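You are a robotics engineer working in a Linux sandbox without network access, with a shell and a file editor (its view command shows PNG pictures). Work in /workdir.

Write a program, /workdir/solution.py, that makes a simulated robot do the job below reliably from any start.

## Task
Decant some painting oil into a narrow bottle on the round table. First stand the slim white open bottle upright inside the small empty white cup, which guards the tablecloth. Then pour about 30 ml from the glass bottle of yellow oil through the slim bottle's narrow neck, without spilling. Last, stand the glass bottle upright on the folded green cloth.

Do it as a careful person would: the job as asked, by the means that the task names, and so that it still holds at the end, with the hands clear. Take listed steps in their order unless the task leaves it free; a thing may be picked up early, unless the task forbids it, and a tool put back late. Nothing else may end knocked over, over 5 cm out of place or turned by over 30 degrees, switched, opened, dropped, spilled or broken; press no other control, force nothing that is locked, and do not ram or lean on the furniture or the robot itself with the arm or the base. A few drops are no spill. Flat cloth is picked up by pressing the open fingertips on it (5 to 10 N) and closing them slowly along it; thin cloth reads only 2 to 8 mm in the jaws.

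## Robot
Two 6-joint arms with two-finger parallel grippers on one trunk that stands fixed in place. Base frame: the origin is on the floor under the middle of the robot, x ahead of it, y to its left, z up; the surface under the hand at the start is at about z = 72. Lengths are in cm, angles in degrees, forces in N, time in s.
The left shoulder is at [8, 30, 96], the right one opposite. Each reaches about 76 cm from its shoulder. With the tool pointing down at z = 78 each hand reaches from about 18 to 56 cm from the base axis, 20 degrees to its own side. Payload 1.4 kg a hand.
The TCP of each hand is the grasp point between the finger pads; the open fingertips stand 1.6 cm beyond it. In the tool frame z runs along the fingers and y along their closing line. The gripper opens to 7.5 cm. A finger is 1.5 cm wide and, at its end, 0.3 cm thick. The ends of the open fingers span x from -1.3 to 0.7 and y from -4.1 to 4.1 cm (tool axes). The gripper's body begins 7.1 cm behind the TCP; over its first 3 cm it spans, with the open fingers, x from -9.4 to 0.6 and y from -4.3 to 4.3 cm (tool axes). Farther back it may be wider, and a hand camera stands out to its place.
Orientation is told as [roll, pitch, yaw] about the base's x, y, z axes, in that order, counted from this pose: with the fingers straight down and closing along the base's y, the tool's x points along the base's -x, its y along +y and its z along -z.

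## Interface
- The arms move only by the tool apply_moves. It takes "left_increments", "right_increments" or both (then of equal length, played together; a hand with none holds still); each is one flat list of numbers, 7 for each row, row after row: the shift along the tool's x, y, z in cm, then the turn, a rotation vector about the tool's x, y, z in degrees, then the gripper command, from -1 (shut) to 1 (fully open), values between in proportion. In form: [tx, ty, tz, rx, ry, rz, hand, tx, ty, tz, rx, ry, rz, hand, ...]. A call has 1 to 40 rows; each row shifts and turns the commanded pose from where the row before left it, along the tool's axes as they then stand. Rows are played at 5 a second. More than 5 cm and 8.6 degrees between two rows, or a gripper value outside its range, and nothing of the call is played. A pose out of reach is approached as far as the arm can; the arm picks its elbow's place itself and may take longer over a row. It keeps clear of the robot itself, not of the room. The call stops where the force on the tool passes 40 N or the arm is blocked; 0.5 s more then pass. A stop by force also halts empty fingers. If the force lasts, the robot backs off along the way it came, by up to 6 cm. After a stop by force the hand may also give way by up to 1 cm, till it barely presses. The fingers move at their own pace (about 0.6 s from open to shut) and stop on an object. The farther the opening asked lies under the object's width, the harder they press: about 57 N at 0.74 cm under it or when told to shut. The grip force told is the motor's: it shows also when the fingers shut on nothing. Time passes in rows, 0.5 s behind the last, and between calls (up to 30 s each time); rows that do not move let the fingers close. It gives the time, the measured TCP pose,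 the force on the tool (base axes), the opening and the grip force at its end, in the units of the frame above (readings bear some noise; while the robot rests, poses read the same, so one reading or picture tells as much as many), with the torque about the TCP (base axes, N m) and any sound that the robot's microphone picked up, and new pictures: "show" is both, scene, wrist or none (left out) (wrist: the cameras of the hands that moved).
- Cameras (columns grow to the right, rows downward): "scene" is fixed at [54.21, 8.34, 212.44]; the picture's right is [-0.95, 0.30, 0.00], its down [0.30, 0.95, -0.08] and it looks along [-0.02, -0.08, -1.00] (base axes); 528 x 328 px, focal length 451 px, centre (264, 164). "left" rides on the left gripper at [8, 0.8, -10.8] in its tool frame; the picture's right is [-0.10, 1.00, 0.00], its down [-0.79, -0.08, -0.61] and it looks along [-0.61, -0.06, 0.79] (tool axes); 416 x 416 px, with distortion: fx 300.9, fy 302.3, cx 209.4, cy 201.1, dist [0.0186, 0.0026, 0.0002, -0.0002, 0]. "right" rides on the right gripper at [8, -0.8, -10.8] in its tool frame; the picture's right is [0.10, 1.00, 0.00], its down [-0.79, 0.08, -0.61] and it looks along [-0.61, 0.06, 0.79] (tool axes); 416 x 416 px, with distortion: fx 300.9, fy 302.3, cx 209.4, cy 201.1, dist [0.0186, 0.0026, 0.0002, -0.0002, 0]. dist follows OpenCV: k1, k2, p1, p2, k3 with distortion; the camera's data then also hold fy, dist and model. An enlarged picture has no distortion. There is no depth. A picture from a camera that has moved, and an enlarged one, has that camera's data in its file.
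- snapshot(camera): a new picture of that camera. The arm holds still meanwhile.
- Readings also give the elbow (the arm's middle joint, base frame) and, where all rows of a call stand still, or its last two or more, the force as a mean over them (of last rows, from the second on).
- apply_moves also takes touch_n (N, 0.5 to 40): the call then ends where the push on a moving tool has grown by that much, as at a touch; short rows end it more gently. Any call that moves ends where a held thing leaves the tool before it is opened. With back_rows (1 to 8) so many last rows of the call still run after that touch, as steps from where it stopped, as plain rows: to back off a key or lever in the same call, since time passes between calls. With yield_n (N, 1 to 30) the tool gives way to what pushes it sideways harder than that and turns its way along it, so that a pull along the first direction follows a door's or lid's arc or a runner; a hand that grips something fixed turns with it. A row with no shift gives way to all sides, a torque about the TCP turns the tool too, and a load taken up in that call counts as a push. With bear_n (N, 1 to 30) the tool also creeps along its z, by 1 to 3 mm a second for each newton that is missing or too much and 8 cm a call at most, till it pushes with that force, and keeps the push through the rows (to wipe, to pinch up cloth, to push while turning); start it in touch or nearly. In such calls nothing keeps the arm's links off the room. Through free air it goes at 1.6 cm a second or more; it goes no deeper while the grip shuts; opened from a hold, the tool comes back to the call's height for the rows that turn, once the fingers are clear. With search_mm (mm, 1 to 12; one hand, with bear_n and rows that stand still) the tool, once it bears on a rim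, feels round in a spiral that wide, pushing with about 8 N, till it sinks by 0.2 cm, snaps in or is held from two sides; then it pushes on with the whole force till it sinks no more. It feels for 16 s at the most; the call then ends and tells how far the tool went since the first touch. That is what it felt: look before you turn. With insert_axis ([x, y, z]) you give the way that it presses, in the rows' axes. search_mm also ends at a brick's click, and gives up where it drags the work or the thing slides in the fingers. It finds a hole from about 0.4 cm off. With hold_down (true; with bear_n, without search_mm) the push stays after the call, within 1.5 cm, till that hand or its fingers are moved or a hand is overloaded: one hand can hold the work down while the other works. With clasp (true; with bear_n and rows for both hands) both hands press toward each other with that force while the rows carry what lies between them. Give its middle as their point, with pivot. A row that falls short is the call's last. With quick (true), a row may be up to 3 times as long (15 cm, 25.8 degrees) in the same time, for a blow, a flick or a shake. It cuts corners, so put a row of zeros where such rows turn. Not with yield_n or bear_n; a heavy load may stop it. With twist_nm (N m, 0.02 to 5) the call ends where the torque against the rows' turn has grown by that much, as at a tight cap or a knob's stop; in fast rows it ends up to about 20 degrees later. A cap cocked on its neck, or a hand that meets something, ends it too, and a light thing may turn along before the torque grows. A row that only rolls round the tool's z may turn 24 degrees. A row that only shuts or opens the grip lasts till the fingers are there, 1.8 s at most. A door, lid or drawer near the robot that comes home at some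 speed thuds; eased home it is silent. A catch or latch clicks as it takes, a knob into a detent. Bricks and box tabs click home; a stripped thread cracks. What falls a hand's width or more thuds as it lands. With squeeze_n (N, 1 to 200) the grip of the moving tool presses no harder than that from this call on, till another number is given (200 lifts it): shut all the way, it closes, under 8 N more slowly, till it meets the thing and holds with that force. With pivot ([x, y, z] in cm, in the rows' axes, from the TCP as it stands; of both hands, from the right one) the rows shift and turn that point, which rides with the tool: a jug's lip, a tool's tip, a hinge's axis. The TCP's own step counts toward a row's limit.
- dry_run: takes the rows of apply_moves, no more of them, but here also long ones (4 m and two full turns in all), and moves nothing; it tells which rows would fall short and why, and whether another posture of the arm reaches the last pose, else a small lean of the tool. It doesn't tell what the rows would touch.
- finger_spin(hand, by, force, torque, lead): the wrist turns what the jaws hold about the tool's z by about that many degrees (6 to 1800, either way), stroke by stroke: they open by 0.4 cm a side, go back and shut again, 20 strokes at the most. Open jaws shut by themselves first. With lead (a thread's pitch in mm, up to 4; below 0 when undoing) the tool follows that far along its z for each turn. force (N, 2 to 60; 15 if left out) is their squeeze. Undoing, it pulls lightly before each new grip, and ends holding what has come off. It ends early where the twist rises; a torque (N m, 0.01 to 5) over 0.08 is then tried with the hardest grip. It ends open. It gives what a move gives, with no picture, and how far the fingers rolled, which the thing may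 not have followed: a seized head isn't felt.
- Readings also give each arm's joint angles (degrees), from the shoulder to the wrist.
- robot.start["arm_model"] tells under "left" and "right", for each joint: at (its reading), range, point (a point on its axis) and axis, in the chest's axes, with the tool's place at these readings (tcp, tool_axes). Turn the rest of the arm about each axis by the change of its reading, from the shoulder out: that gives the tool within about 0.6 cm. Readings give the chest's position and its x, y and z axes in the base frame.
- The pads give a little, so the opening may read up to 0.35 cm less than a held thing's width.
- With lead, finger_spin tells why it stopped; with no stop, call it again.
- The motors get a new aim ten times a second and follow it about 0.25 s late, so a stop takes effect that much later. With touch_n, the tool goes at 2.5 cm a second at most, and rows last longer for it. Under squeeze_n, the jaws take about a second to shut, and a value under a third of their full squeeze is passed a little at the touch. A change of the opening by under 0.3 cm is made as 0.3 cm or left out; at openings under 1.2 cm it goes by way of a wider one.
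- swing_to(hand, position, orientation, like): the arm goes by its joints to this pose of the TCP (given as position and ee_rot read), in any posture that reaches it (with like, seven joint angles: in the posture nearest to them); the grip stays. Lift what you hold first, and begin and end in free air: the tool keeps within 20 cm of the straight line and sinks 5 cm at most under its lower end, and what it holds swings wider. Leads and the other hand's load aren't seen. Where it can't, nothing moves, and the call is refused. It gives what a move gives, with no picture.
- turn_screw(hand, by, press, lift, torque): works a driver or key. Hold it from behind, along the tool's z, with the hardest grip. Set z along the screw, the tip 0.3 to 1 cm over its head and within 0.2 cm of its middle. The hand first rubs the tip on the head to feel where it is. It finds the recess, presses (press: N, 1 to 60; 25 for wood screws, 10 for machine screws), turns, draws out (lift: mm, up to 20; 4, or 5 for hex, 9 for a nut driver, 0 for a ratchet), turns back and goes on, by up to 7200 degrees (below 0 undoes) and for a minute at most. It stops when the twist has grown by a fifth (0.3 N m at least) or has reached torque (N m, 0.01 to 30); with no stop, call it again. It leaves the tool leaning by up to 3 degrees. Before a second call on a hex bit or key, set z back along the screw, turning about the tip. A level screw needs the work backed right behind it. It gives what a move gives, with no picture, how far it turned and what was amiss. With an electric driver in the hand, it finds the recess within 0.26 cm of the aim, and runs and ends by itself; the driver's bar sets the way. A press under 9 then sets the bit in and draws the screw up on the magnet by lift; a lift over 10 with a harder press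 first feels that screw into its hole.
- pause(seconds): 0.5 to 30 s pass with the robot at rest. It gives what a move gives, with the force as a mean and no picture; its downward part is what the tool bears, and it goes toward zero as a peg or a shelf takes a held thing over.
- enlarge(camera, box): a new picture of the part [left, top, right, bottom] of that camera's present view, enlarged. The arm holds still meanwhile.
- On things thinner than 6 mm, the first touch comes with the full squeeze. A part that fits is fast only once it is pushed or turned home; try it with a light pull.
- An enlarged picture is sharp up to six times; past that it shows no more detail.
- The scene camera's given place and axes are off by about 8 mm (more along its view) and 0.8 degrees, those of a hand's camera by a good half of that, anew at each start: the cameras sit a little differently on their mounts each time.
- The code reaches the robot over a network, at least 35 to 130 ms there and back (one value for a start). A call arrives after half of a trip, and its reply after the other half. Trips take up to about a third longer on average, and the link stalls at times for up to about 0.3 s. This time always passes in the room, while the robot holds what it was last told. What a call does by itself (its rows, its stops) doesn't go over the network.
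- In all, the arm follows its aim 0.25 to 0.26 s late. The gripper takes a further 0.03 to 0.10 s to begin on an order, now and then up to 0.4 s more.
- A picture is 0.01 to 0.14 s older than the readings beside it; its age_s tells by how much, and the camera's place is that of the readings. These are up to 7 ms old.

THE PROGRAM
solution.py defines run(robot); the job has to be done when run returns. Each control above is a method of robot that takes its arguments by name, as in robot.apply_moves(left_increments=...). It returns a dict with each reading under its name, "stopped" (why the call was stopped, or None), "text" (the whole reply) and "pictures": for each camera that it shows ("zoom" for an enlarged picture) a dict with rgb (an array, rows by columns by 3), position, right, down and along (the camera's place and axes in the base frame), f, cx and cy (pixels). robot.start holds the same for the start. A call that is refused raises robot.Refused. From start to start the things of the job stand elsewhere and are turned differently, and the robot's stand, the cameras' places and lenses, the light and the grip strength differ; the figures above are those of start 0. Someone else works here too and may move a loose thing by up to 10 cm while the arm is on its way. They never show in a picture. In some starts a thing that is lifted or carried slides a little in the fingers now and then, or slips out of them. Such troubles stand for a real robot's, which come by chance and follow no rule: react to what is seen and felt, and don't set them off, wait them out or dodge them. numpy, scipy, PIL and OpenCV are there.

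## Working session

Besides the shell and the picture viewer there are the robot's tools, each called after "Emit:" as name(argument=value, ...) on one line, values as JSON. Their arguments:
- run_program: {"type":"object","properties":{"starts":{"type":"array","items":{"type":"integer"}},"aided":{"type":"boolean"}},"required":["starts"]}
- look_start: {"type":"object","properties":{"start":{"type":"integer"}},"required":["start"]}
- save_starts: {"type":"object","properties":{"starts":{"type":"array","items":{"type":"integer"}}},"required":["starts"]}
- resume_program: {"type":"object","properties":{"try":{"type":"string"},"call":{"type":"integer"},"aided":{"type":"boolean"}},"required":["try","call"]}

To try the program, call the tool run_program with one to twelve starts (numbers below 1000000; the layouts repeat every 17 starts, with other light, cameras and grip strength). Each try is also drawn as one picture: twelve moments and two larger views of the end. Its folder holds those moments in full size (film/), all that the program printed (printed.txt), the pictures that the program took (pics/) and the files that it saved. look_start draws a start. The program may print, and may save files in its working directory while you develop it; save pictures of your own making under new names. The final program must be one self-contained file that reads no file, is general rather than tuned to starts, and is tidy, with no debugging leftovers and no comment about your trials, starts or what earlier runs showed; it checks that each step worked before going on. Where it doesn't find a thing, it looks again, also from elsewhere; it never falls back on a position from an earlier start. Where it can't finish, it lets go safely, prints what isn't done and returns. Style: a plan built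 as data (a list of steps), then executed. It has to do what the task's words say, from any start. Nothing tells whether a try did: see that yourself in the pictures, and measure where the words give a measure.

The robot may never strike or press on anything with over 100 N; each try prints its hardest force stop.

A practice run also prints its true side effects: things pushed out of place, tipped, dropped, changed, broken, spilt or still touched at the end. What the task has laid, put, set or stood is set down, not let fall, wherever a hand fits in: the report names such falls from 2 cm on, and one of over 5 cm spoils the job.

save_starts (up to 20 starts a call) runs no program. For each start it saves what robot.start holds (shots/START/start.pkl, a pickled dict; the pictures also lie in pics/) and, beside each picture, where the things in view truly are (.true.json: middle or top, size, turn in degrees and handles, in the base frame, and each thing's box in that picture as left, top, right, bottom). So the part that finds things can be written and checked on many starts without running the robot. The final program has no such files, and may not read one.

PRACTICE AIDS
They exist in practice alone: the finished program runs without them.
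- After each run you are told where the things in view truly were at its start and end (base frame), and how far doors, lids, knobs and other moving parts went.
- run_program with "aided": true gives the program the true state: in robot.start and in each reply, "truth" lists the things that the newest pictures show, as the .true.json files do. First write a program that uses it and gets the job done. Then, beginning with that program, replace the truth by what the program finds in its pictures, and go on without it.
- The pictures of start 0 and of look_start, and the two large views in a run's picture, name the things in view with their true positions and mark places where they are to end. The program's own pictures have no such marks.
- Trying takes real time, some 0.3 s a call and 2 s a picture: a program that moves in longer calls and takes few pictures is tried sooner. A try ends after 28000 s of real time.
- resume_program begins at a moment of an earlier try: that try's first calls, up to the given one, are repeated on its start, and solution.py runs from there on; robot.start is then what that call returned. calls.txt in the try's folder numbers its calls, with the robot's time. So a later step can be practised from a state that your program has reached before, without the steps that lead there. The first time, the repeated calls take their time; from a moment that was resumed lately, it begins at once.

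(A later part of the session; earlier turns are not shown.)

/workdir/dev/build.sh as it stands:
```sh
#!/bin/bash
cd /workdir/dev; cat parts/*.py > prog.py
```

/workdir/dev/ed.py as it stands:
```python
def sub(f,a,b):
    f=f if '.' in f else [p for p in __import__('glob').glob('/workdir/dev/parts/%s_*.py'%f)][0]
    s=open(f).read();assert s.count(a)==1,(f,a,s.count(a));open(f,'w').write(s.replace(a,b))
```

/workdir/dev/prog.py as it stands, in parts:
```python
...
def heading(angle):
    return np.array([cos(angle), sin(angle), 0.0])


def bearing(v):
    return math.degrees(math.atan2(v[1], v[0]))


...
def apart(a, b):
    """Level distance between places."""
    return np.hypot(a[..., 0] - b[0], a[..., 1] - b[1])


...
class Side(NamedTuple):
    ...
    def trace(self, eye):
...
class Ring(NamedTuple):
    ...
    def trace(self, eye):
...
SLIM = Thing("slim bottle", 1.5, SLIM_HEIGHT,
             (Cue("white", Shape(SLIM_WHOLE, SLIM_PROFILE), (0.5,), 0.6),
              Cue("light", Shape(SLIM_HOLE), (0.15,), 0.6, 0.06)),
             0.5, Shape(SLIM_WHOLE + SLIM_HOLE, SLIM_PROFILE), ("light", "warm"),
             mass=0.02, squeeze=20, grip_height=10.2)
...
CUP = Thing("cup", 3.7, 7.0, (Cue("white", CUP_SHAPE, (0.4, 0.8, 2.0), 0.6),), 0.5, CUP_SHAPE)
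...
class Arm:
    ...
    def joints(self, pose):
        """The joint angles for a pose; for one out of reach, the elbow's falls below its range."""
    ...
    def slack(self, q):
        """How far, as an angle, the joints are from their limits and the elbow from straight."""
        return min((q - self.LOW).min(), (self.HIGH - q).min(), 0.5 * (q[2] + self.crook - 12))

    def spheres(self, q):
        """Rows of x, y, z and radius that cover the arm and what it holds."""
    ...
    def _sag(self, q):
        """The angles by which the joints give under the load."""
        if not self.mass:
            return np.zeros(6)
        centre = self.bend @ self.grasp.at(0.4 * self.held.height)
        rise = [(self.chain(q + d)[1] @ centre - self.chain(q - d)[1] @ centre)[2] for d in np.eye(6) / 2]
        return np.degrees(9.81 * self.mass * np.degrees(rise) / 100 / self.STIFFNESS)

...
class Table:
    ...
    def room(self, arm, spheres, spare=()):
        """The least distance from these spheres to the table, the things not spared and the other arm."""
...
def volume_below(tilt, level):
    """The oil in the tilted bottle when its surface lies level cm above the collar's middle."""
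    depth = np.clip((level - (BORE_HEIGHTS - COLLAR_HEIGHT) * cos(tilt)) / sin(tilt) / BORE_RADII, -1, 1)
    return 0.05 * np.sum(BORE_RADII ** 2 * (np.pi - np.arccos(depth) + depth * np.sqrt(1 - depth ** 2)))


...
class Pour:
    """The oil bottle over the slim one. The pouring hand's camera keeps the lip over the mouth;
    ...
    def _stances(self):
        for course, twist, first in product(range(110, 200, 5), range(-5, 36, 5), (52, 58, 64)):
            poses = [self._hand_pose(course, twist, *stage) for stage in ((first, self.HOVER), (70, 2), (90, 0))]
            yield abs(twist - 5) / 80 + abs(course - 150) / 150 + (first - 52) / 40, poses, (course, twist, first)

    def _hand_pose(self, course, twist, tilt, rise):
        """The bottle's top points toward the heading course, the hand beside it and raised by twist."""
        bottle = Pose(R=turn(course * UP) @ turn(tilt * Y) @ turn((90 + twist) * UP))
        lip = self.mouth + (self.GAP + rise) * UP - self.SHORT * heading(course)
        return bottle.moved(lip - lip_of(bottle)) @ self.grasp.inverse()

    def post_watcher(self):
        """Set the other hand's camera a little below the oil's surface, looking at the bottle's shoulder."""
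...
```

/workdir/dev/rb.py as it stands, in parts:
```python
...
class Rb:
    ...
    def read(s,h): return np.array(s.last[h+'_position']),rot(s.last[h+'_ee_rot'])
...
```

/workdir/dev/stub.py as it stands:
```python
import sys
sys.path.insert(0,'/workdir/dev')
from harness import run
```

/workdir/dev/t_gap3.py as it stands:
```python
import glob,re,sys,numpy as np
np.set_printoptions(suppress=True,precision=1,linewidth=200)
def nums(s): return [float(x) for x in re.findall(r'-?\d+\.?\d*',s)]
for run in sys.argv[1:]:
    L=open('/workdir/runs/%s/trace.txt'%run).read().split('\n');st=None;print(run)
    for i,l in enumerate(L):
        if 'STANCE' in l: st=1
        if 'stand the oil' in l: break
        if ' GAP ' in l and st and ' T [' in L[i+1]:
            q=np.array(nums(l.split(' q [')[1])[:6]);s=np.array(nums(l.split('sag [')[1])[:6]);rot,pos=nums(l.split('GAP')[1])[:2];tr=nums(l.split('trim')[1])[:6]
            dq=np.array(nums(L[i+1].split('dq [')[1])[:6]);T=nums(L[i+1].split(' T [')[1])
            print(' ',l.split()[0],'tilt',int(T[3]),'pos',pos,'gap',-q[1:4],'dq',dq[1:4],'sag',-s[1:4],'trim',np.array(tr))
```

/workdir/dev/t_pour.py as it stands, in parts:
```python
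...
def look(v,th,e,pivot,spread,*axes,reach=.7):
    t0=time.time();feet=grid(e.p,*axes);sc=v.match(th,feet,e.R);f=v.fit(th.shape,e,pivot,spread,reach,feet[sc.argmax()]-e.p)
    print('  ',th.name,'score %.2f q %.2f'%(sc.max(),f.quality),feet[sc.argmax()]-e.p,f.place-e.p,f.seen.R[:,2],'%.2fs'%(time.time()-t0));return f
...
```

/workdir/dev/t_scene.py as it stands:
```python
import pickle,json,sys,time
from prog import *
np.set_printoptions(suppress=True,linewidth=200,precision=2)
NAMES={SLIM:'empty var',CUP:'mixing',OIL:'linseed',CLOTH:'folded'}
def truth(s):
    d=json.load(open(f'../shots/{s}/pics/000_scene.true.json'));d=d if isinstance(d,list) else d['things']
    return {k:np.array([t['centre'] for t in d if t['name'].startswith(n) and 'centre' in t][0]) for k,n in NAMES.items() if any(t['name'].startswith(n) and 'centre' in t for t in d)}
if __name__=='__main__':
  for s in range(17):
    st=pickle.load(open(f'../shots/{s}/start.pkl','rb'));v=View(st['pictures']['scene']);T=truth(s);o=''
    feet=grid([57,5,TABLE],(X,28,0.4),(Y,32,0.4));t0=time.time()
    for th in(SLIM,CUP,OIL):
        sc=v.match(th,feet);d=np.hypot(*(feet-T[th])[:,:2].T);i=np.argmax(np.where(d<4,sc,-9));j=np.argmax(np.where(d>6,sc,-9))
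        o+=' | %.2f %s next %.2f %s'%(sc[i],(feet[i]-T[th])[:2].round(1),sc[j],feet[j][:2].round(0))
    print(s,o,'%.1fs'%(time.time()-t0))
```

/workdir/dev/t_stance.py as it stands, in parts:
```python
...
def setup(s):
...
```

```bash
cd /workdir/dev; cat > t_dose.py <<'E'
import glob,re,sys,numpy as np
from prog import volume_below
def nums(s): return [float(x) for x in re.findall(r'-?\d+\.?\d*',s)]
for f in sorted(glob.glob('/workdir/runs/*/trace.txt')):
    run=f.split('/')[-2];n,s=map(int,re.findall(r'\d+',run));L=open(f).read().split('\n')
    if n<int(sys.argv[1]): continue
    g=[];tt=None;done=None;k=0
    for l in L:
        if 'STANCE' in l: k+=1
        if l.split()[2:3]==['r'] and ' T [' in l:
            v=nums(l.split(' T [')[1]);tt=None
        if 'AIM' in l and 'true' in l: tt=nums(l.split('true')[1])[3]
        if 'GAUGE' in l and tt is not None:
            t,lev,head,V=nums(l.split('GAUGE')[1])[:4];g.append((t,tt,V,volume_below(tt,lev),'poured' in l,head))
        if 'done, with' in l: done=nums(l.split('about')[1])[0]
    if done is None or k!=1: continue
    g=np.array(g,float);a=g[g[:,4]==0][-4:];b=g[-3:]
    print(run,'L%d'%(s%17),'said %d'%done,'own %.1f'%(a[:,2].mean()-b[:,2].mean()),'with true tilt %.1f'%(a[:,3].mean()-b[:,3].mean()),'tilt err %.1f -> %.1f'%((a[:,0]-a[:,1]).mean(),(b[:,0]-b[:,1]).mean()))
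E
python t_dose.py 38; python t_gap3.py 049_start120 | cut -c1-150;grep -E "AIM" ../runs/049_start120/trace.txt | cut -c1-130 | head -12
```

```text
038_start140 L4 said 30 own 30.2 with true tilt 26.1 tilt err 0.9 -> 1.3
038_start141 L5 said 31 own 29.8 with true tilt 30.7 tilt err -0.6 -> -0.5
038_start143 L7 said 30 own 30.2 with true tilt 28.7 tilt err -0.6 -> -0.0
038_start144 L8 said 27 own 27.5 with true tilt 26.1 tilt err 0.3 -> 0.4
038_start145 L9 said 28 own 28.0 with true tilt 26.6 tilt err 0.3 -> 0.4
038_start146 L10 said 30 own 30.3 with true tilt 26.0 tilt err 1.7 -> 2.3
038_start147 L11 said 28 own 28.8 with true tilt 27.2 tilt err 1.2 -> 1.3
038_start151 L15 said 28 own 28.1 with true tilt 26.6 tilt err 0.3 -> 0.5
038_start152 L16 said 28 own 27.6 with true tilt 28.5 tilt err -0.9 -> -0.9
038_start153 L0 said 29 own 29.7 with true tilt 30.0 tilt err 0.7 -> 0.5
038_start156 L3 said 27 own 27.8 with true tilt 28.6 tilt err 0.7 -> 0.5
039_start125 L6 said 30 own 30.4 with true tilt 30.2 tilt err 0.7 -> 0.4
039_start135 L16 said 28 own 28.0 with true tilt 29.4 tilt err -0.4 -> -0.5
039_start137 L1 said 32 own 32.8 with true tilt 33.4 tilt err -1.4 -> -1.2
039_start146 L10 said 37 own 37.4 with true tilt 28.3 tilt err 0.8 -> 2.1
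039_start150 L14 said 32 own 32.7 with true tilt 25.4 tilt err 0.9 -> 2.0
039_start153 L0 said 28 own 28.7 with true tilt 27.4 tilt err 0.1 -> 0.3
039_start160 L7 said 28 own 28.3 with true tilt 26.5 tilt err 0.3 -> 0.5
039_start161 L8 said 31 own 31.8 with true tilt 31.5 tilt err -0.3 -> -0.2
039_start162 L9 said 29 own 29.5 with true tilt 30.3 tilt err 0.4 -> 0.2
039_start163 L10 said 27 own 27.8 with true tilt 23.0 tilt err 1.7 -> 1.9
039_start164 L11 said 29 own 29.6 with true tilt 29.9 tilt err 1.1 -> 1.0
039_start165 L12 said 30 own 30.8 with true tilt 30.8 tilt err 0.2 -> 0.2
040_start166 L13 said 27 own 27.3 with true tilt 26.2 tilt err 0.3 -> 0.4
040_start167 L14 said 31 own 31.1 with true tilt 30.0 tilt err 0.5 -> 0.6
040_start168 L15 said 27 own 25.9 with true tilt 28.2 tilt err -0.5 -> -0.8
040_start169 L16 said 31 own 32.3 with true tilt 32.7 tilt err -0.4 -> -0.4
040_start170 L0 said 28 own 28.3 with true tilt 28.5 tilt err 0.3 -> 0.1
040_start171 L1 said 28 own 28.5 with true tilt 27.9 tilt err -0.5 -> -0.4
040_start174 L4 said 28 own 28.7 with true tilt 25.9 tilt err 1.2 -> 1.3
040_start175 L5 said 31 own 31.6 with true tilt 32.8 tilt err -0.6 -> -0.7
040_start176 L6 said 28 own 28.9 with true tilt 25.7 tilt err 0.5 -> 0.9
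040_start177 L7 said 30 own 30.6 with true tilt 31.8 tilt err -0.3 -> -0.4
041_start156 L3 said 29 own 29.8 with true tilt 30.0 tilt err 0.7 -> 0.6
041_start167 L14 said 30 own 29.9 with true tilt 29.3 tilt err 0.6 -> 0.6
041_start172 L2 said 28 own 28.8 with true tilt 29.7 tilt err -0.1 -> -0.2
041_start173 L3 said 29 own 28.8 with true tilt 27.7 tilt err 1.0 -> 0.8
041_start178 L8 said 27 own 28.4 with true tilt 29.5 tilt err 0.7 -> 0.3
041_start179 L9 said 27 own 27.8 with true tilt 26.1 tilt err -0.1 -> 0.3
041_start190 L3 said 31 own 31.3 with true tilt 30.2 tilt err 0.5 -> 0.5
044_start169 L16 said 29 own 29.7 with true tilt 31.4 tilt err 0.2 -> -0.1
047_start103 L1 said 31 own 31.3 with true tilt 31.6 tilt err -0.5 -> -0.4
047_start120 L1 said 30 own 28.9 with true tilt 31.8 tilt err -0.7 -> -0.9
047_start145 L9 said 29 own 29.0 with true tilt 27.7 tilt err 0.0 -> 0.3
047_start163 L10 said 29 own 28.7 with true tilt 24.2 tilt err 1.4 -> 1.6
047_start205 L1 said 28 own 28.6 with true tilt 24.8 tilt err 1.5 -> 1.6
049_start120 L1 said 30 own 30.5 with true tilt 32.4 tilt err -0.5 -> -0.6
049_start146 L10 said 28 own 27.4 with true tilt 28.0 tilt err 1.6 -> 1.4
049_start163 L10 said 28 own 27.7 with true tilt 24.6 tilt err 1.2 -> 1.2
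049_start170 L0 said 27 own 27.3 with true tilt 27.0 tilt err 0.1 -> 0.1
049_start205 L1 said 40 own 39.6 with true tilt 33.3 tilt err -0.7 -> 0.9
049_start239 L1 said 32 own 32.2 with true tilt 35.3 tilt err -1.4 -> -1.2
049_start120
  59 tilt 51 pos 3.6 gap [1.  1.3 3.3] dq [0.3 0.7 0.3] sag [1.6 1.  3.9] trim [ 0.1  0.  -0.2  0.1 -0.3 -0.3]
  62 tilt 56 pos 3.9 gap [ 1.9 -0.3  4.7] dq [ 1.1 -0.9  1.6] sag [1.6 1.  4. ] trim [-0.  -0.2 -0.4 -0.1 -0.7 -0.4]
  65 tilt 61 pos 4.5 gap [1.9 0.7 3.9] dq [1.1 0.2 0.7] sag [1.6 1.  4.1] trim [-0.3  0.1 -1.  -0.7 -0.2 -0.7]
  68 tilt 64 pos 4.2 gap [1.8 0.6 3.6] dq [1.  0.1 0.4] sag [1.6 1.  4.2] trim [-0.6  0.  -1.4 -1.3 -0.3 -0.9]
  71 tilt 66 pos 3.4 gap [0.8 1.  3.7] dq [-0.1  0.5  0.3] sag [1.6 1.  4.2] trim [-0.9  0.  -1.7 -1.8 -0.3 -1.1]
  74 tilt 66 pos 3.2 gap [1.  0.1 4.7] dq [ 0.1 -0.5  1.2] sag [1.6 1.  4.2] trim [-0.9 -0.1 -1.8 -1.8 -0.6 -1.1]
  77 tilt 68 pos 3.1 gap [1.2 0.1 3.7] dq [ 0.3 -0.3  0.2] sag [1.6 1.1 4.2] trim [-0.9  0.2 -1.8 -1.9 -0.4 -1.1]
  81 tilt 71 pos 3.5 gap [1.  0.4 4.5] dq [-0.   0.1  0.9] sag [1.6 1.1 4.3] trim [-1.1  0.3 -2.  -2.  -0.3 -1.2]
  84 tilt 73 pos 3.6 gap [1.1 0.8 3.7] dq [ 0.1  0.4 -0.2] sag [1.6 1.1 4.3] trim [-1.1  0.3 -2.5 -2.  -0.3 -1.5]
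  87 tilt 74 pos 3.1 gap [0.6 0.6 4.3] dq [-0.4  0.2  0.4] sag [1.6 1.1 4.3] trim [-1.1  0.1 -2.4 -2.  -0.6 -1.4]
  90 tilt 75 pos 3.2 gap [0.8 0.4 4.4] dq [-0.1 -0.1  0.4] sag [1.6 1.1 4.4] trim [-0.8  0.1 -2.5 -1.8 -0.7 -1.5]
  93 tilt 75 pos 3.5 gap [0.9 0.6 4.4] dq [0.  0.1 0.3] sag [1.6 1.1 4.4] trim [-0.8  0.1 -2.5 -1.8 -0.6 -1.6]
  96 tilt 76 pos 3.4 gap [1.  0.5 4.1] dq [ 0.1  0.  -0.1] sag [1.6 1.1 4.4] trim [-0.8  0.1 -2.5 -1.8 -0.7 -1.7]
  99 tilt 77 pos 3.1 gap [1.  0.  4.2] dq [ 0.2 -0.5  0. ] sag [1.6 1.1 4.4] trim [-0.8  0.1 -2.4 -1.8 -0.7 -1.7]
  102 tilt 77 pos 3.3 gap [0.6 0.9 4.1] dq [-0.3  0.6 -0.1] sag [1.6 1.1 4.4] trim [-0.9  0.2 -2.4 -1.8 -0.4 -1.7]
  105 tilt 78 pos 3.4 gap [0.9 0.4 4.8] dq [-0.  -0.2  0.6] sag [1.6 1.1 4.4] trim [-0.7  0.1 -2.4 -1.8 -0.7 -1.7]
  108 tilt 78 pos 3.1 gap [0.8 0.3 4.3] dq [-0.  -0.2 -0.1] sag [1.6 1.1 4.4] trim [-0.7  0.2 -2.5 -1.7 -0.6 -1.8]
  111 tilt 78 pos 3.1 gap [0.8 0.2 4.6] dq [-0.1 -0.2  0.2] sag [1.6 1.1 4.4] trim [-0.7  0.2 -2.5 -1.7 -0.5 -1.8]
  114 tilt 78 pos 3.1 gap [ 1.  -0.   4.5] dq [ 0.1 -0.3  0.1] sag [1.6 1.1 4.3] trim [-0.7  0.3 -2.5 -1.7 -0.5 -2. ]
  117 tilt 78 pos 3.3 gap [1.1 0.3 3.9] dq [ 0.3  0.2 -0.6] sag [1.6 1.1 4.4] trim [-0.7  0.5 -2.5 -1.8 -0.4 -2. ]
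  120 tilt 69 pos 2.7 gap [0.5 0.7 3.4] dq [-0.4  0.6 -0.8] sag [1.6 1.1 4.3] trim [-0.9  0.5 -2.1 -1.9 -0.5 -1.8]
  123 tilt 72 pos 3.3 gap [0.6 1.3 3.4] dq [-0.3  0.9 -0.4] sag [1.6 1.1 4.3] trim [-0.8  0.1 -1.9 -1.6 -0.7 -1.3]
  126 tilt 74 pos 2.3 gap [0.2 0.8 3.2] dq [-0.6  0.2 -0.4] sag [1.6 1.1 4.3] trim [-0.6 -0.2 -1.7 -1.5 -1.2 -1.2]
  129 tilt 74 pos 3.2 gap [0.7 0.7 4. ] dq [-0.1  0.1  0.5] sag [1.6 1.1 4.3] trim [-0.2 -0.2 -1.4 -1.3 -1.3 -1.1]
  132 tilt 53 pos 2.5 gap [0.5 0.5 3.4] dq [-0.3 -0.2  0.1] sag [1.6 1.  3.9] trim [-0.2 -0.2 -1.7 -1.3 -1.4 -1.2]
60 t129 AIM gap [-1.32  1.17  1.63] tilt 51.2 mouth [55.49 17.04 89.99] true [-1.38  1.15  1.87] tilt 51
63 t133 AIM gap [-0.15 -0.02  1.55] tilt 55.8 mouth [55.46 17.01 90.04] true [-0.15 -0.03  1.7 ] tilt 56
66 t136 AIM gap [-0.66  0.28  0.15] tilt 60.7 mouth [54.93 17.32 90.1 ] true [-0.5   0.19  0.32] tilt 61
69 t138 AIM gap [-0.92  0.34  0.08] tilt 63.3 mouth [54.09 17.81 90.16] true [-0.26  0.2   0.06] tilt 64
72 t141 AIM gap [ 1.12 -0.43  1.12] tilt 65.2 mouth [55.12 16.94 90.07] true [ 1.45 -0.48  1.21] tilt 66
75 t143 AIM gap [0.16 0.17 1.27] tilt 65.8 mouth [55.58 16.94 90.05] true [0.28 0.01 1.51] tilt 66
78 t146 AIM gap [-0.26  0.04  1.08] tilt 67.7 mouth [55.53 16.95 89.98] true [-0.12 -0.14  1.17] tilt 68
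80 t146 AIM gap [-0.22  0.08  0.84] tilt 67.7 mouth [55.53 16.96 90.06] true [-0.15 -0.04  0.97] tilt 68
82 t150 AIM gap [-0.1   0.09  1.32] tilt 69.8 mouth [55.59 16.89 90.08] true [ 0.05 -0.08  1.39] tilt 71
85 t153 AIM gap [-0.1   0.05  1.01] tilt 72.3 mouth [55.58 16.83 90.1 ] true [-0.01 -0.17  1.14] tilt 73
88 t155 AIM gap [-0.24  0.07  1.56] tilt 73.3 mouth [55.47 16.93 90.16] true [-0.09 -0.21  1.72] tilt 74
91 t157 AIM gap [-0.24  0.01  1.41] tilt 74.1 mouth [55.5  16.89 90.17] true [-0.08 -0.23  1.59] tilt 75
```

```bash
cd /workdir/dev; cp /tmp/parts_047/d_arm.py parts/d_arm.py; ./build.sh; diff prog.py ../solution.py; cat > t_stance2.py <<'E'
from t_stance import *
for s in range(17):
    J=setup(s);a=J.right
    cup=J.places[CUP];d=apart(cup,a.base);sh=min(d-70,3.5)
    if sh>0.8: J.places[CUP]=cup+sh*heading(bearing(a.base-cup));J.places[SLIM]=J.places[CUP].copy()
    P=Pour(J,a,J.left);o='%2d d%.0f now c%d t%d f%d '%(s,d,P.course,P.twist,P.first_tilt)
    def ev(c,tw,f):
        qs=[a.joints(P._hand_pose(c,tw,t,r)) for t,r in((f,2.6),(70,2),(90,0))]
        return min(map(a.slack,qs)),max(abs(a._sag(a.joints(P._hand_pose(c,tw,t,0)))[3]) for t in(60,78)),min(J.room(a,a.spheres(q),(SLIM,)) for q in qs)
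    o+='sl%.0f n%.1f r%.1f |'%ev(P.course,P.twist,P.first_tilt)
    for tw in(25,30,35,40):
        best=None
        for c,f in product(range(110,200,5),(52,58,64)):
            sl,n,r=ev(c,tw,f);w=min(sl,12)/12-max(0,n-3.6)-abs(c-150)/150-(f-52)/40
            if best is None or w>best[0]: best=(w,c,f,sl,n,r)
        o+=' %d: c%d f%d sl%3.0f n%.1f r%.1f|'%(tw,*best[1:])
    print(o,flush=True)
E
timeout 500 python t_stance2.py
```

```text
1469,1471c1469,1470
<                 lifted = arm.pose_at(arm.aim).moved(clearance * UP)
<                 if clearance > 0 and arm.slack(arm.joints(lifted)) > -3:
<                     arm.line(lifted, 0.8)
---
>                 if clearance > 0:
>                     arm.line(arm.pose_at(arm.aim).moved(clearance * UP), 0.8)
 0 d67 now c160 t10 f58 sl12 n4.3 r6.5 | 25: c145 f58 sl 13 n4.0 r6.8| 30: c140 f58 sl 11 n3.8 r6.9| 35: c135 f52 sl  7 n3.5 r6.2| 40: c125 f58 sl  5 n3.0 r7.1|
 1 d68 now c165 t10 f58 sl12 n4.3 r6.5 | 25: c150 f58 sl 11 n4.0 r6.8| 30: c140 f64 sl 12 n3.7 r7.7| 35: c135 f64 sl  9 n3.4 r7.8| 40: c130 f52 sl  1 n3.0 r6.3|
 2 d60 now c170 t5 f52 sl13 n4.1 r5.7 | 25: c170 f52 sl 13 n3.7 r6.0| 30: c165 f52 sl 13 n3.7 r6.1| 35: c160 f52 sl 12 n3.6 r6.2| 40: c150 f52 sl 14 n3.5 r6.3|
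 3 d63 now c170 t5 f52 sl13 n4.1 r5.7 | 25: c160 f52 sl 13 n3.9 r6.0| 30: c150 f52 sl 15 n3.9 r6.1| 35: c140 f52 sl 16 n3.7 r6.2| 40: c140 f52 sl 12 n3.4 r6.3|
 4 d66 now c150 t15 f52 sl12 n4.2 r5.9 | 25: c140 f52 sl 13 n4.0 r6.0| 30: c135 f52 sl 11 n3.8 r6.1| 35: c125 f58 sl 11 n3.5 r7.0| 40: c120 f58 sl  9 n3.1 r7.1|
 5 d68 now c150 t15 f58 sl12 n4.3 r6.7 | 25: c140 f58 sl 12 n4.0 r6.8| 30: c130 f64 sl 11 n3.7 r7.7| 35: c125 f64 sl  9 n3.3 r7.8| 40: c120 f52 sl  1 n2.9 r6.3|
 6 d64 now c170 t5 f52 sl12 n4.1 r5.7 | 25: c160 f52 sl 12 n3.9 r6.0| 30: c150 f52 sl 15 n3.9 r6.1| 35: c140 f52 sl 15 n3.6 r6.2| 40: c135 f52 sl 14 n3.3 r6.3|
 7 d69 now c150 t15 f58 sl12 n4.3 r6.7 | 25: c135 f64 sl 12 n3.9 r7.6| 30: c130 f64 sl 10 n3.6 r7.7| 35: c125 f58 sl  5 n3.3 r7.0| 40: c150 f52 sl-23 n3.5 r8.8|
 8 d66 now c175 t5 f52 sl12 n4.1 r5.7 | 25: c150 f52 sl 14 n4.0 r6.0| 30: c145 f52 sl 13 n3.9 r6.1| 35: c140 f52 sl 11 n3.6 r6.2| 40: c135 f52 sl  8 n3.3 r6.3|
 9 d71 now c150 t5 f64 sl11 n4.4 r6.7 | 25: c130 f64 sl 10 n3.9 r7.6| 30: c125 f58 sl  4 n3.6 r6.9| 35: c115 f58 sl -2 n3.1 r7.0| 40: c150 f52 sl-23 n3.5 r16.2|
10 d73 now c155 t10 f64 sl12 n4.4 r7.1 | 25: c140 f64 sl 10 n3.9 r7.6| 30: c135 f58 sl  4 n3.6 r6.9| 35: c125 f58 sl -2 n3.1 r7.0| 40: c150 f52 sl-23 n3.5 r8.8|
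11 d63 now c170 t5 f52 sl12 n4.1 r5.7 | 25: c160 f52 sl 12 n3.9 r6.0| 30: c150 f52 sl 15 n3.9 r6.1| 35: c140 f52 sl 16 n3.7 r6.2| 40: c135 f52 sl 14 n3.4 r6.3|
12 d66 now c170 t10 f52 sl13 n4.2 r5.9 | 25: c155 f52 sl 14 n4.0 r6.0| 30: c150 f52 sl 13 n3.9 r6.1| 35: c145 f52 sl 11 n3.6 r6.2| 40: c135 f58 sl 11 n3.2 r7.1|
13 d57 now c170 t5 f52 sl13 n4.1 r5.7 | 25: c175 f52 sl 20 n3.5 r6.0| 30: c170 f52 sl 20 n3.6 r6.1| 35: c160 f52 sl 22 n3.6 r6.2| 40: c150 f52 sl 24 n3.5 r6.3|
14 d65 now c165 t10 f52 sl13 n4.2 r5.9 | 25: c150 f52 sl 15 n4.0 r6.0| 30: c150 f52 sl 13 n3.9 r6.1| 35: c140 f52 sl 14 n3.6 r6.2| 40: c135 f52 sl 11 n3.3 r6.3|
15 d66 now c155 t15 f52 sl12 n4.2 r5.9 | 25: c145 f52 sl 13 n4.0 r6.0| 30: c140 f52 sl 12 n3.8 r6.1| 35: c135 f52 sl 10 n3.6 r6.2| 40: c125 f58 sl  9 n3.1 r7.1|
16 d73 now c155 t10 f64 sl12 n4.4 r7.1 | 25: c135 f64 sl 10 n3.9 r7.6| 30: c130 f64 sl  6 n3.6 r7.7| 35: c120 f58 sl -3 n3.0 r7.0| 40: c150 f52 sl-23 n3.5 r8.8|
```

```bash
cd /workdir/dev; cat > t_stance3.py <<'E'
from t_stance import *
import prog
def stances(w,thr):
    def f(self):
        for course, twist, first in product(range(110, 200, 5), range(-5, 36, 5), (52, 58, 64)):
            poses = [self._hand_pose(course, twist, *stage) for stage in ((first, self.HOVER), (70, 2), (90, 0))]
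            load=abs(self.arm._sag(self.arm.joints(poses[1]))[3])
            yield w*max(0,load-thr)+abs(twist - 5) / 80 + abs(course - 150) / 150 + (first - 52) / 40, poses, (course, twist, first)
    return f
for s in range(17):
    o='%2d'%s
    for w,thr in((0,0),(1.5,4.0),(1.5,3.85)):
        J=setup(s);a=J.right
        cup=J.places[CUP];d=apart(cup,a.base);sh=min(d-70,3.5)
        if sh>0.8: J.places[CUP]=cup+sh*heading(bearing(a.base-cup));J.places[SLIM]=J.places[CUP].copy()
        Pour._stances=stances(w,thr);P=Pour(J,a,J.left);got=[]
        J.travel=lambda arm,g:got.append(g)
        P.post_watcher();eye=got[0]@J.left.lens;t=J.places[SLIM]-2.5*heading(P.course)
        q=a.joints(P._hand_pose(P.course,P.twist,74,0))
        o+=' | c%d t%2d f%d sag%s ang%3.0f d%.0f sl%.0f'%(P.course,P.twist,P.first_tilt,-a._sag(q)[3:5],P.course-bearing(eye-t),apart(eye,t),J.left.slack(J.left.joints(got[0])))
    print(o,flush=True)
E
time timeout 550 python t_stance3.py
```

```text
 0 | c160 t10 f58 sag[ 4.3 -0.2] ang 50 d29 sl24 | c150 t20 f58 sag[ 4.1 -0. ] ang 50 d29 sl10 | c145 t25 f58 sag[3.9 0.1] ang 40 d31 sl19
 1 | c165 t10 f58 sag[ 4.3 -0.2] ang 50 d29 sl34 | c155 t20 f58 sag[ 4.1 -0. ] ang 50 d29 sl24 | c150 t25 f58 sag[3.9 0.1] ang 50 d29 sl18
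 2 | c170 t 5 f52 sag[ 4.  -0.4] ang 50 d29 sl42 | c170 t 5 f52 sag[ 4.  -0.4] ang 50 d29 sl42 | c175 t 5 f52 sag[ 3.8 -0.5] ang 50 d29 sl45
 3 | c170 t 5 f52 sag[ 4.  -0.4] ang 50 d29 sl37 | c170 t 5 f52 sag[ 4.  -0.4] ang 50 d29 sl37 | c175 t 5 f52 sag[ 3.9 -0.5] ang 50 d29 sl40
 4 | c150 t15 f52 sag[ 4.2 -0.3] ang 40 d31 sl17 | c145 t20 f52 sag[ 4.1 -0.2] ang 35 d31 sl17 | c140 t25 f52 sag[ 4. -0.] ang 35 d34 sl11
 5 | c150 t15 f58 sag[ 4.2 -0.1] ang 45 d31 sl14 | c145 t20 f58 sag[ 4.1 -0. ] ang 40 d31 sl15 | c140 t25 f58 sag[3.9 0.1] ang 35 d34 sl16
 6 | c170 t 5 f52 sag[ 4.1 -0.4] ang 50 d29 sl38 | c175 t 5 f52 sag[ 3.9 -0.5] ang 50 d29 sl41 | c175 t 5 f52 sag[ 3.9 -0.5] ang 50 d29 sl41
 7 | c150 t15 f58 sag[ 4.2 -0.1] ang 45 d31 sl12 | c145 t20 f58 sag[4.1 0. ] ang 40 d31 sl12 | c140 t25 f64 sag[3.9 0.2] ang 35 d34 sl13
 8 | c175 t 5 f52 sag[ 4.  -0.4] ang 50 d29 sl41 | c175 t 5 f52 sag[ 4.  -0.4] ang 50 d29 sl41 | c150 t25 f52 sag[ 4.  -0.1] ang 50 d29 sl17
 9 | c150 t 5 f64 sag[ 4.4 -0.1] ang 40 d31 sl11 | c135 t20 f64 sag[4.1 0.2] ang 25 d34 sl15 | c135 t20 f64 sag[4.1 0.2] ang 25 d34 sl15
10 | c155 t10 f64 sag[ 4.3 -0. ] ang 50 d29 sl17 | c145 t20 f64 sag[4.1 0.2] ang 40 d31 sl18 | c145 t20 f64 sag[4.1 0.2] ang 40 d31 sl18
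11 | c170 t 5 f52 sag[ 4.1 -0.4] ang 50 d29 sl39 | c170 t 5 f52 sag[ 4.1 -0.4] ang 50 d29 sl39 | c175 t 5 f52 sag[ 3.9 -0.5] ang 50 d29 sl42
12 | c170 t10 f52 sag[ 4.1 -0.3] ang 50 d29 sl41 | c160 t20 f52 sag[ 4.1 -0.2] ang 50 d29 sl32 | c155 t25 f52 sag[ 4.  -0.1] ang 50 d29 sl27
13 | c170 t 5 f52 sag[ 4.  -0.4] ang 50 d29 sl47 | c170 t 5 f52 sag[ 4.  -0.4] ang 50 d29 sl47 | c175 t 5 f52 sag[ 3.9 -0.5] ang 50 d29 sl50
14 | c165 t10 f52 sag[ 4.1 -0.3] ang 50 d29 sl34 | c175 t 5 f52 sag[ 4.  -0.4] ang 50 d29 sl41 | c175 t 5 f52 sag[ 4.  -0.4] ang 50 d29 sl41
15 | c155 t15 f52 sag[ 4.2 -0.3] ang 50 d29 sl17 | c150 t20 f52 sag[ 4.1 -0.2] ang 45 d29 sl18 | c145 t25 f52 sag[ 4. -0.] ang 40 d29 sl18
16 | c155 t10 f64 sag[ 4.3 -0.1] ang 50 d29 sl12 | c140 t20 f64 sag[4.1 0.2] ang 35 d34 sl13 | c135 t25 f64 sag[3.8 0.4] ang 30 d34 sl14
real	1m34.006s
user	1m30.542s
sys	0m2.406s
```

```bash
cd /workdir/dev; cat > /tmp/e.py <<'E'
from ed import sub
sub('f','''    def _stances(self):
        for course, twist, first in product(range(110, 200, 5), range(-5, 36, 5), (52, 58, 64)):
            poses = [self._hand_pose(course, twist, *stage) for stage in ((first, self.HOVER), (70, 2), (90, 0))]
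            yield abs(twist - 5) / 80 + abs(course - 150) / 150 + (first - 52) / 40, poses, (course, twist, first)
''','''    def _stances(self):
        """Best are those that spare the wrist and turn the bottle's shoulder to where the other hand can look."""
        for course, twist in product(range(110, 200, 5), range(-5, 36, 5)):
            later = [self._hand_pose(course, twist, 70, 2), self._hand_pose(course, twist, 90, 0)]
            strain = max(0.0, abs(self.arm.sag(self.arm.joints(later[0]))[3]) - self.EASY_SAG)
            penalty = 1.5 * strain + abs(twist - 5) / 80 + max((course - 150) / 150, (150 - course) / 20)
            for first in (52, 58, 64):
                poses = [self._hand_pose(course, twist, first, self.HOVER), *later]
                yield penalty + (first - 52) / 40, poses, (course, twist, first)
''')
sub('f','''    STILL, TRICKLE''','''    EASY_SAG = 3.9                          # a wrist that gives more than this may count as blocked
    STILL, TRICKLE''')
E
PYTHONPATH=.:$PYTHONPATH python /tmp/e.py; sed -i 's/\b_sag(/sag(/g' parts/*.py harness.py t_stance*.py; grep -n "sag(" parts/*.py; ./build.sh
cat > t_stance4.py <<'E'
from t_stance import *
import time
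for s in range(17):
    J=setup(s);a=J.right
    cup=J.places[CUP];d=apart(cup,a.base);sh=min(d-70,3.5)
    if sh>0.8: J.places[CUP]=cup+sh*heading(bearing(a.base-cup));J.places[SLIM]=J.places[CUP].copy()
    t0=time.time();P=Pour(J,a,J.left);t0=time.time()-t0;got=[]
    J.travel=lambda arm,g:got.append(g)
    P.post_watcher();eye=got[0]@J.left.lens;t=J.places[SLIM]-2.5*heading(P.course)
    q=a.joints(P._hand_pose(P.course,P.twist,74,0));sl=min(a.slack(a.joints(P._hand_pose(P.course,P.twist,*st))) for st in((P.first_tilt,2.6),(70,2),(90,0)))
    print('%2d c%d t%2d f%d sl%.0f sag%s ang%3.0f d%.0f sl%.0f  %.1fs'%(s,P.course,P.twist,P.first_tilt,sl,-a.sag(q)[3:5],P.course-bearing(eye-t),apart(eye,t),J.left.slack(J.left.joints(got[0])),t0),flush=True)
E
timeout 500 python t_stance4.py
```

```text
parts/d_arm.py:223:    def sag(self, q):
parts/d_arm.py:234:        friction, sag, trim = self.FRICTION + self.mass * self.FRICTION_PER_KG, self.sag(q), self.trim
parts/d_arm.py:257:                    self.command = self.chain(self.aim + 0.7 * self.sag(self.aim))[1]
parts/f_pour.py:64:            strain = max(0.0, abs(self.arm.sag(self.arm.joints(later[0]))[3]) - self.EASY_SAG)
 0 c150 t25 f58 sl11 sag[ 4.  -0.1] ang 50 d29 sl10  0.6s
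 1 c150 t25 f58 sl11 sag[3.9 0.1] ang 50 d29 sl18  0.5s
 2 c175 t 5 f52 sl16 sag[ 3.8 -0.5] ang 50 d29 sl45  0.7s
 3 c175 t 5 f52 sl16 sag[ 3.9 -0.5] ang 50 d29 sl40  0.7s
 4 c165 t 5 f58 sl11 sag[ 4.  -0.4] ang 50 d29 sl21  0.8s
 5 c150 t20 f58 sl10 sag[ 4.1 -0.1] ang 45 d31 sl14  0.6s
 6 c175 t 5 f52 sl15 sag[ 3.9 -0.5] ang 50 d29 sl41  0.5s
 7 c150 t15 f58 sl12 sag[ 4.2 -0.1] ang 45 d31 sl12  0.7s
 8 c175 t 5 f52 sl12 sag[ 4.  -0.4] ang 50 d29 sl41  0.8s
 9 c150 t10 f58 sl9 sag[ 4.3 -0.1] ang 40 d31 sl11  0.7s
10 c150 t15 f64 sl12 sag[4.2 0.1] ang 45 d31 sl17  0.7s
11 c175 t 5 f52 sl15 sag[ 3.9 -0.5] ang 50 d29 sl42  0.7s
12 c155 t25 f52 sl14 sag[ 4.  -0.1] ang 50 d29 sl27  0.8s
13 c175 t 5 f52 sl16 sag[ 3.9 -0.5] ang 50 d29 sl50  0.7s
14 c175 t 5 f52 sl14 sag[ 4.  -0.4] ang 50 d29 sl41  0.6s
15 c170 t 5 f52 sl11 sag[ 4.  -0.4] ang 50 d29 sl34  0.7s
16 c150 t15 f64 sl12 sag[ 4.2 -0. ] ang 45 d31 sl13  0.7s
```

```bash
cd /workdir/dev; cp stub.py ../solution.py; awk 'length>120' prog.py; python -c "import prog, harness"
```

```text
(no output)
```

Emit:
run_program(starts=[120,205,239,170,165,151], aided=true)

```text
start 120: the program ran to its end; ended at 221 s after 142 calls; force stops 0; side effects: none; picture: runs/050_start120/film.png
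truly, at the start (base frame, cm): empty varnish bottle middle [61.9, 24.3, 79.5], turned 75.0 degrees; mixing cup top [56.1, 16.1, 72.4], turned 48.0 degrees; linseed oil bottle middle [40.6, -0.8, 79.1], turned -131.0 degrees; folded cleaning cloth middle [53.7, -14.2, 73.0], turned -89.0 degrees; water tub middle [50.3, -41.3, 78.2], turned -153.0 degrees; mixing cup middle [56.1, 16.1, 75.5], turned 48.0 degrees; paint tube middle [65.2, -30.9, 72.7], turned 130.0 degrees; paint tube middle [66.8, -32.6, 72.7], turned 130.0 degrees; white bottle cap middle [33.9, 1.4, 73.1], turned -135.0 degrees; tube cap middle [68.8, -27.8, 73.1], turned 130.0 degrees; paint tube middle [68.4, -34.3, 72.7], turned 130.0 degrees; narrow white paintbrush middle [72.8, 28.8, 79.2], turned -157.0 degrees; tube cap middle [70.4, -29.6, 73.1], turned 130.0 degrees; paint tube middle [69.7, -36.3, 72.7], turned 130.0 degrees; red brush pot middle [73.8, 30.3, 77.0], turned -135.0 degrees; paint tube middle [71.5, -37.9, 72.7], turned 130.0 degrees
truly, at the end (base frame, cm): empty varnish bottle middle [56.5, 16.2, 79.9], turned 54.0 degrees; mixing cup top [56.1, 16.1, 72.4], turned 48.0 degrees; linseed oil bottle middle [55.5, -13.3, 81.2], turned -149.0 degrees; folded cleaning cloth middle [53.7, -14.2, 73.0], turned -89.0 degrees; water tub middle [50.3, -41.3, 78.2], turned -153.0 degrees; mixing cup middle [56.1, 16.1, 75.5], turned 48.0 degrees; white bottle cap middle [33.9, 1.4, 73.1], turned -135.0 degrees; paint tube middle [65.2, -30.9, 72.7], turned 130.0 degrees
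done, with about 33 ml poured

start 205: the program ran to its end; ended at 230 s after 141 calls; force stops 0; side effects: none; picture: runs/050_start205/film.png
truly, at the start (base frame, cm): empty varnish bottle middle [61.9, 24.3, 79.5], turned 75.0 degrees; mixing cup top [56.1, 16.1, 72.4], turned 48.0 degrees; linseed oil bottle middle [40.6, -0.8, 79.1], turned -131.0 degrees; folded cleaning cloth middle [53.7, -14.2, 73.0], turned -89.0 degrees; water tub middle [50.3, -41.3, 78.2], turned -153.0 degrees; mixing cup middle [56.1, 16.1, 75.5], turned 48.0 degrees; paint tube middle [65.2, -30.9, 72.7], turned 130.0 degrees; paint tube middle [66.8, -32.6, 72.7], turned 130.0 degrees; tube cap middle [68.8, -27.8, 73.1], turned 130.0 degrees; paint tube middle [68.4, -34.3, 72.7], turned 130.0 degrees; white bottle cap middle [33.9, 1.4, 73.1], turned -135.0 degrees; narrow white paintbrush middle [72.8, 28.8, 79.2], turned -157.0 degrees; tube cap middle [70.4, -29.6, 73.1], turned 130.0 degrees; paint tube middle [69.7, -36.3, 72.7], turned 130.0 degrees; tube cap middle [72.0, -31.3, 73.1], turned 130.0 degrees; red brush pot middle [73.8, 30.3, 77.0], turned -135.0 degrees
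truly, at the end (base frame, cm): empty varnish bottle middle [56.4, 15.9, 79.9], turned 63.0 degrees; mixing cup top [56.2, 16.1, 72.4], turned 48.0 degrees; linseed oil bottle middle [54.9, -13.6, 81.2], turned -151.0 degrees; folded cleaning cloth middle [53.7, -14.2, 73.0], turned -89.0 degrees; water tub middle [50.3, -41.3, 78.2], turned -153.0 degrees; mixing cup middle [56.2, 16.1, 75.5], turned 48.0 degrees; white bottle cap middle [33.9, 1.4, 73.1], turned -135.0 degrees; paint tube middle [65.2, -30.9, 72.7], turned 130.0 degrees; paint tube middle [66.8, -32.6, 72.7], turned 130.0 degrees
done, with about 32 ml poured

start 239: the program ran to its end; ended at 219 s after 139 calls; force stops 0; side effects: none; picture: runs/050_start239/film.png
truly, at the start (base frame, cm): empty varnish bottle middle [61.9, 24.3, 79.5], turned 75.0 degrees; mixing cup top [56.1, 16.1, 72.4], turned 48.0 degrees; linseed oil bottle middle [40.6, -0.8, 79.1], turned -131.0 degrees; folded cleaning cloth middle [53.7, -14.2, 73.0], turned -89.0 degrees; water tub middle [50.3, -41.3, 78.2], turned -153.0 degrees; mixing cup middle [56.1, 16.1, 75.5], turned 48.0 degrees; paint tube middle [65.2, -30.9, 72.7], turned 130.0 degrees; paint tube middle [66.8, -32.6, 72.7], turned 130.0 degrees; tube cap middle [68.8, -27.8, 73.1], turned 130.0 degrees; paint tube middle [68.4, -34.3, 72.7], turned 130.0 degrees; white bottle cap middle [33.9, 1.4, 73.1], turned -135.0 degrees; narrow white paintbrush middle [72.8, 28.8, 79.2], turned -157.0 degrees; tube cap middle [70.4, -29.6, 73.1], turned 130.0 degrees; paint tube middle [69.7, -36.3, 72.7], turned 130.0 degrees; red brush pot middle [73.8, 30.3, 77.0], turned -135.0 degrees; paint tube middle [71.5, -37.9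, 72.7], turned 130.0 degrees
truly, at the end (base frame, cm): empty varnish bottle middle [56.4, 16.2, 79.9], turned 56.0 degrees; mixing cup top [56.2, 16.1, 72.4], turned 48.0 degrees; linseed oil bottle middle [55.6, -13.2, 81.2], turned -149.0 degrees; folded cleaning cloth middle [53.7, -14.2, 73.0], turned -89.0 degrees; water tub middle [50.3, -41.3, 78.2], turned -153.0 degrees; mixing cup middle [56.2, 16.1, 75.5], turned 48.0 degrees; white bottle cap middle [33.9, 1.4, 73.1], turned -135.0 degrees; paint tube middle [65.2, -30.9, 72.7], turned 130.0 degrees; paint tube middle [66.8, -32.6, 72.7], turned 130.0 degrees
done, with about 31 ml poured

start 170: the program ran to its end; ended at 240 s after 144 calls; force stops 0; side effects: none; picture: runs/050_start170/film.png
truly, at the start (base frame, cm): empty varnish bottle middle [68.7, 18.0, 79.5], turned -38.0 degrees; mixing cup top [59.4, 11.3, 72.4], turned -166.0 degrees; linseed oil bottle middle [46.6, 9.3, 79.1], turned 124.0 degrees; folded cleaning cloth middle [54.2, -10.3, 73.0], turned -43.0 degrees; water tub middle [50.3, -41.3, 78.2], turned -153.0 degrees; paint tube middle [65.2, -30.9, 72.7], turned 130.0 degrees; mixing cup middle [59.4, 11.3, 75.5], turned -166.0 degrees; paint tube middle [66.8, -32.6, 72.7], turned 130.0 degrees; tube cap middle [68.8, -27.8, 73.1], turned 130.0 degrees; white bottle cap middle [33.9, 1.4, 73.1], turned -135.0 degrees; paint tube middle [68.4, -34.3, 72.7], turned 130.0 degrees; narrow white paintbrush middle [72.8, 28.8, 79.2], turned -157.0 degrees; tube cap middle [70.4, -29.6, 73.1], turned 130.0 degrees; paint tube middle [69.7, -36.3, 72.7], turned 130.0 degrees; tube cap middle [72.0, -31.3, 73.1], turned 130.0 degrees;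 red brush pot middle [73.8, 30.3, 77.0], turned -135.0 degrees
truly, at the end (base frame, cm): empty varnish bottle middle [59.6, 11.1, 79.9], turned -48.0 degrees; mixing cup top [59.4, 11.3, 72.4], turned -166.0 degrees; linseed oil bottle middle [53.8, -9.2, 81.2], turned 103.0 degrees; folded cleaning cloth middle [54.2, -10.3, 73.0], turned -43.0 degrees; water tub middle [50.3, -41.3, 78.2], turned -153.0 degrees; white bottle cap middle [33.9, 1.4, 73.1], turned -135.0 degrees; mixing cup middle [59.4, 11.3, 75.5], turned -166.0 degrees; paint tube middle [65.2, -30.9, 72.7], turned 130.0 degrees; paint tube middle [66.8, -32.6, 72.7], turned 130.0 degrees
done, with about 31 ml poured

start 165: the program ran to its end; ended at 214 s after 141 calls; force stops 0; side effects: none; picture: runs/050_start165/film.png
truly, at the start (base frame, cm): empty varnish bottle middle [51.2, 6.1, 79.5], turned -133.0 degrees; mixing cup top [55.3, 13.2, 72.4], turned 107.0 degrees; linseed oil bottle middle [41.9, 1.3, 79.1], turned -84.0 degrees; folded cleaning cloth middle [48.6, -15.7, 73.0], turned 100.0 degrees; water tub middle [46.8, -44.8, 78.2], turned -153.0 degrees; mixing cup middle [55.3, 13.2, 75.5], turned 107.0 degrees; paint tube middle [61.7, -34.4, 72.7], turned 130.0 degrees; paint tube middle [63.3, -36.1, 72.7], turned 130.0 degrees; tube cap middle [65.3, -31.4, 73.1], turned 130.0 degrees; paint tube middle [64.8, -37.9, 72.7], turned 130.0 degrees; narrow white paintbrush middle [69.2, 25.2, 79.2], turned -157.0 degrees; tube cap middle [66.9, -33.1, 73.1], turned 130.0 degrees; paint tube middle [66.2, -39.8, 72.7], turned 130.0 degrees; tube cap middle [68.4, -34.9, 73.1], turned 130.0 degrees; white bottle cap middle [30.4,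 -2.1, 73.1], turned -135.0 degrees; red brush pot middle [70.3, 26.7, 77.0], turned -135.0 degrees
truly, at the end (base frame, cm): empty varnish bottle middle [55.4, 13.3, 79.9], turned -96.0 degrees; mixing cup top [55.3, 13.2, 72.4], turned 107.0 degrees; linseed oil bottle middle [49.5, -14.5, 81.2], turned -105.0 degrees; folded cleaning cloth middle [48.6, -15.7, 73.0], turned 100.0 degrees; water tub middle [46.8, -44.8, 78.2], turned -153.0 degrees; mixing cup middle [55.3, 13.2, 75.5], turned 107.0 degrees; white bottle cap middle [30.4, -2.1, 73.1], turned -135.0 degrees; paint tube middle [61.7, -34.4, 72.7], turned 130.0 degrees; paint tube middle [63.3, -36.1, 72.7], turned 130.0 degrees; tube cap middle [65.3, -31.4, 73.1], turned 130.0 degrees; paint tube middle [64.8, -37.9, 72.7], turned 130.0 degrees; narrow white paintbrush middle [69.2, 25.2, 79.2], turned -157.0 degrees; tube cap middle [66.9, -33.1, 73.1], turned 130.0 degrees; wide orange flat paintbrush middle [72.5, 32.3, 83.9], turned -107.0 degrees; paint tube middle [66.2, -39.8, 72.7], turned 130.0 degrees
done, with about 28 ml poured

start 151: the program ran to its end; ended at 216 s after 139 calls; force stops 0; side effects: none; picture: runs/050_start151/film.png
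truly, at the start (base frame, cm): empty varnish bottle middle [65.5, 15.2, 79.5], turned -127.0 degrees; mixing cup top [61.4, 6.1, 72.4], turned 122.0 degrees; linseed oil bottle middle [49.5, 0.4, 79.1], turned 160.0 degrees; folded cleaning cloth middle [58.4, -16.3, 73.0], turned 169.0 degrees; water tub middle [53.9, -44.8, 78.2], turned -153.0 degrees; white bottle cap middle [37.5, -2.1, 73.1], turned -135.0 degrees; paint tube middle [68.8, -34.4, 72.7], turned 130.0 degrees; mixing cup middle [61.4, 6.1, 75.5], turned 122.0 degrees; paint tube middle [70.3, -36.1, 72.7], turned 130.0 degrees; tube cap middle [72.4, -31.4, 73.1], turned 130.0 degrees; paint tube middle [71.9, -37.9, 72.7], turned 130.0 degrees; tube cap middle [73.9, -33.1, 73.1], turned 130.0 degrees; narrow white paintbrush middle [76.3, 25.2, 79.2], turned -157.0 degrees; paint tube middle [73.2, -39.8, 72.7], turned 130.0 degrees; tube cap middle [75.5, -34.9, 73.1], turned 130.0 degrees; red brush pot middle [77.3, 26.7, 77.0], turned -135.0 degrees
truly, at the end (base frame, cm): empty varnish bottle middle [61.7, 6.0, 79.9], turned -153.0 degrees; mixing cup top [61.4, 6.1, 72.4], turned 122.0 degrees; linseed oil bottle middle [59.1, -14.6, 81.2], turned 141.0 degrees; folded cleaning cloth middle [58.4, -16.3, 73.0], turned 169.0 degrees; water tub middle [53.9, -44.8, 78.2], turned -153.0 degrees; white bottle cap middle [37.5, -2.1, 73.1], turned -135.0 degrees
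done, with about 31 ml poured
```

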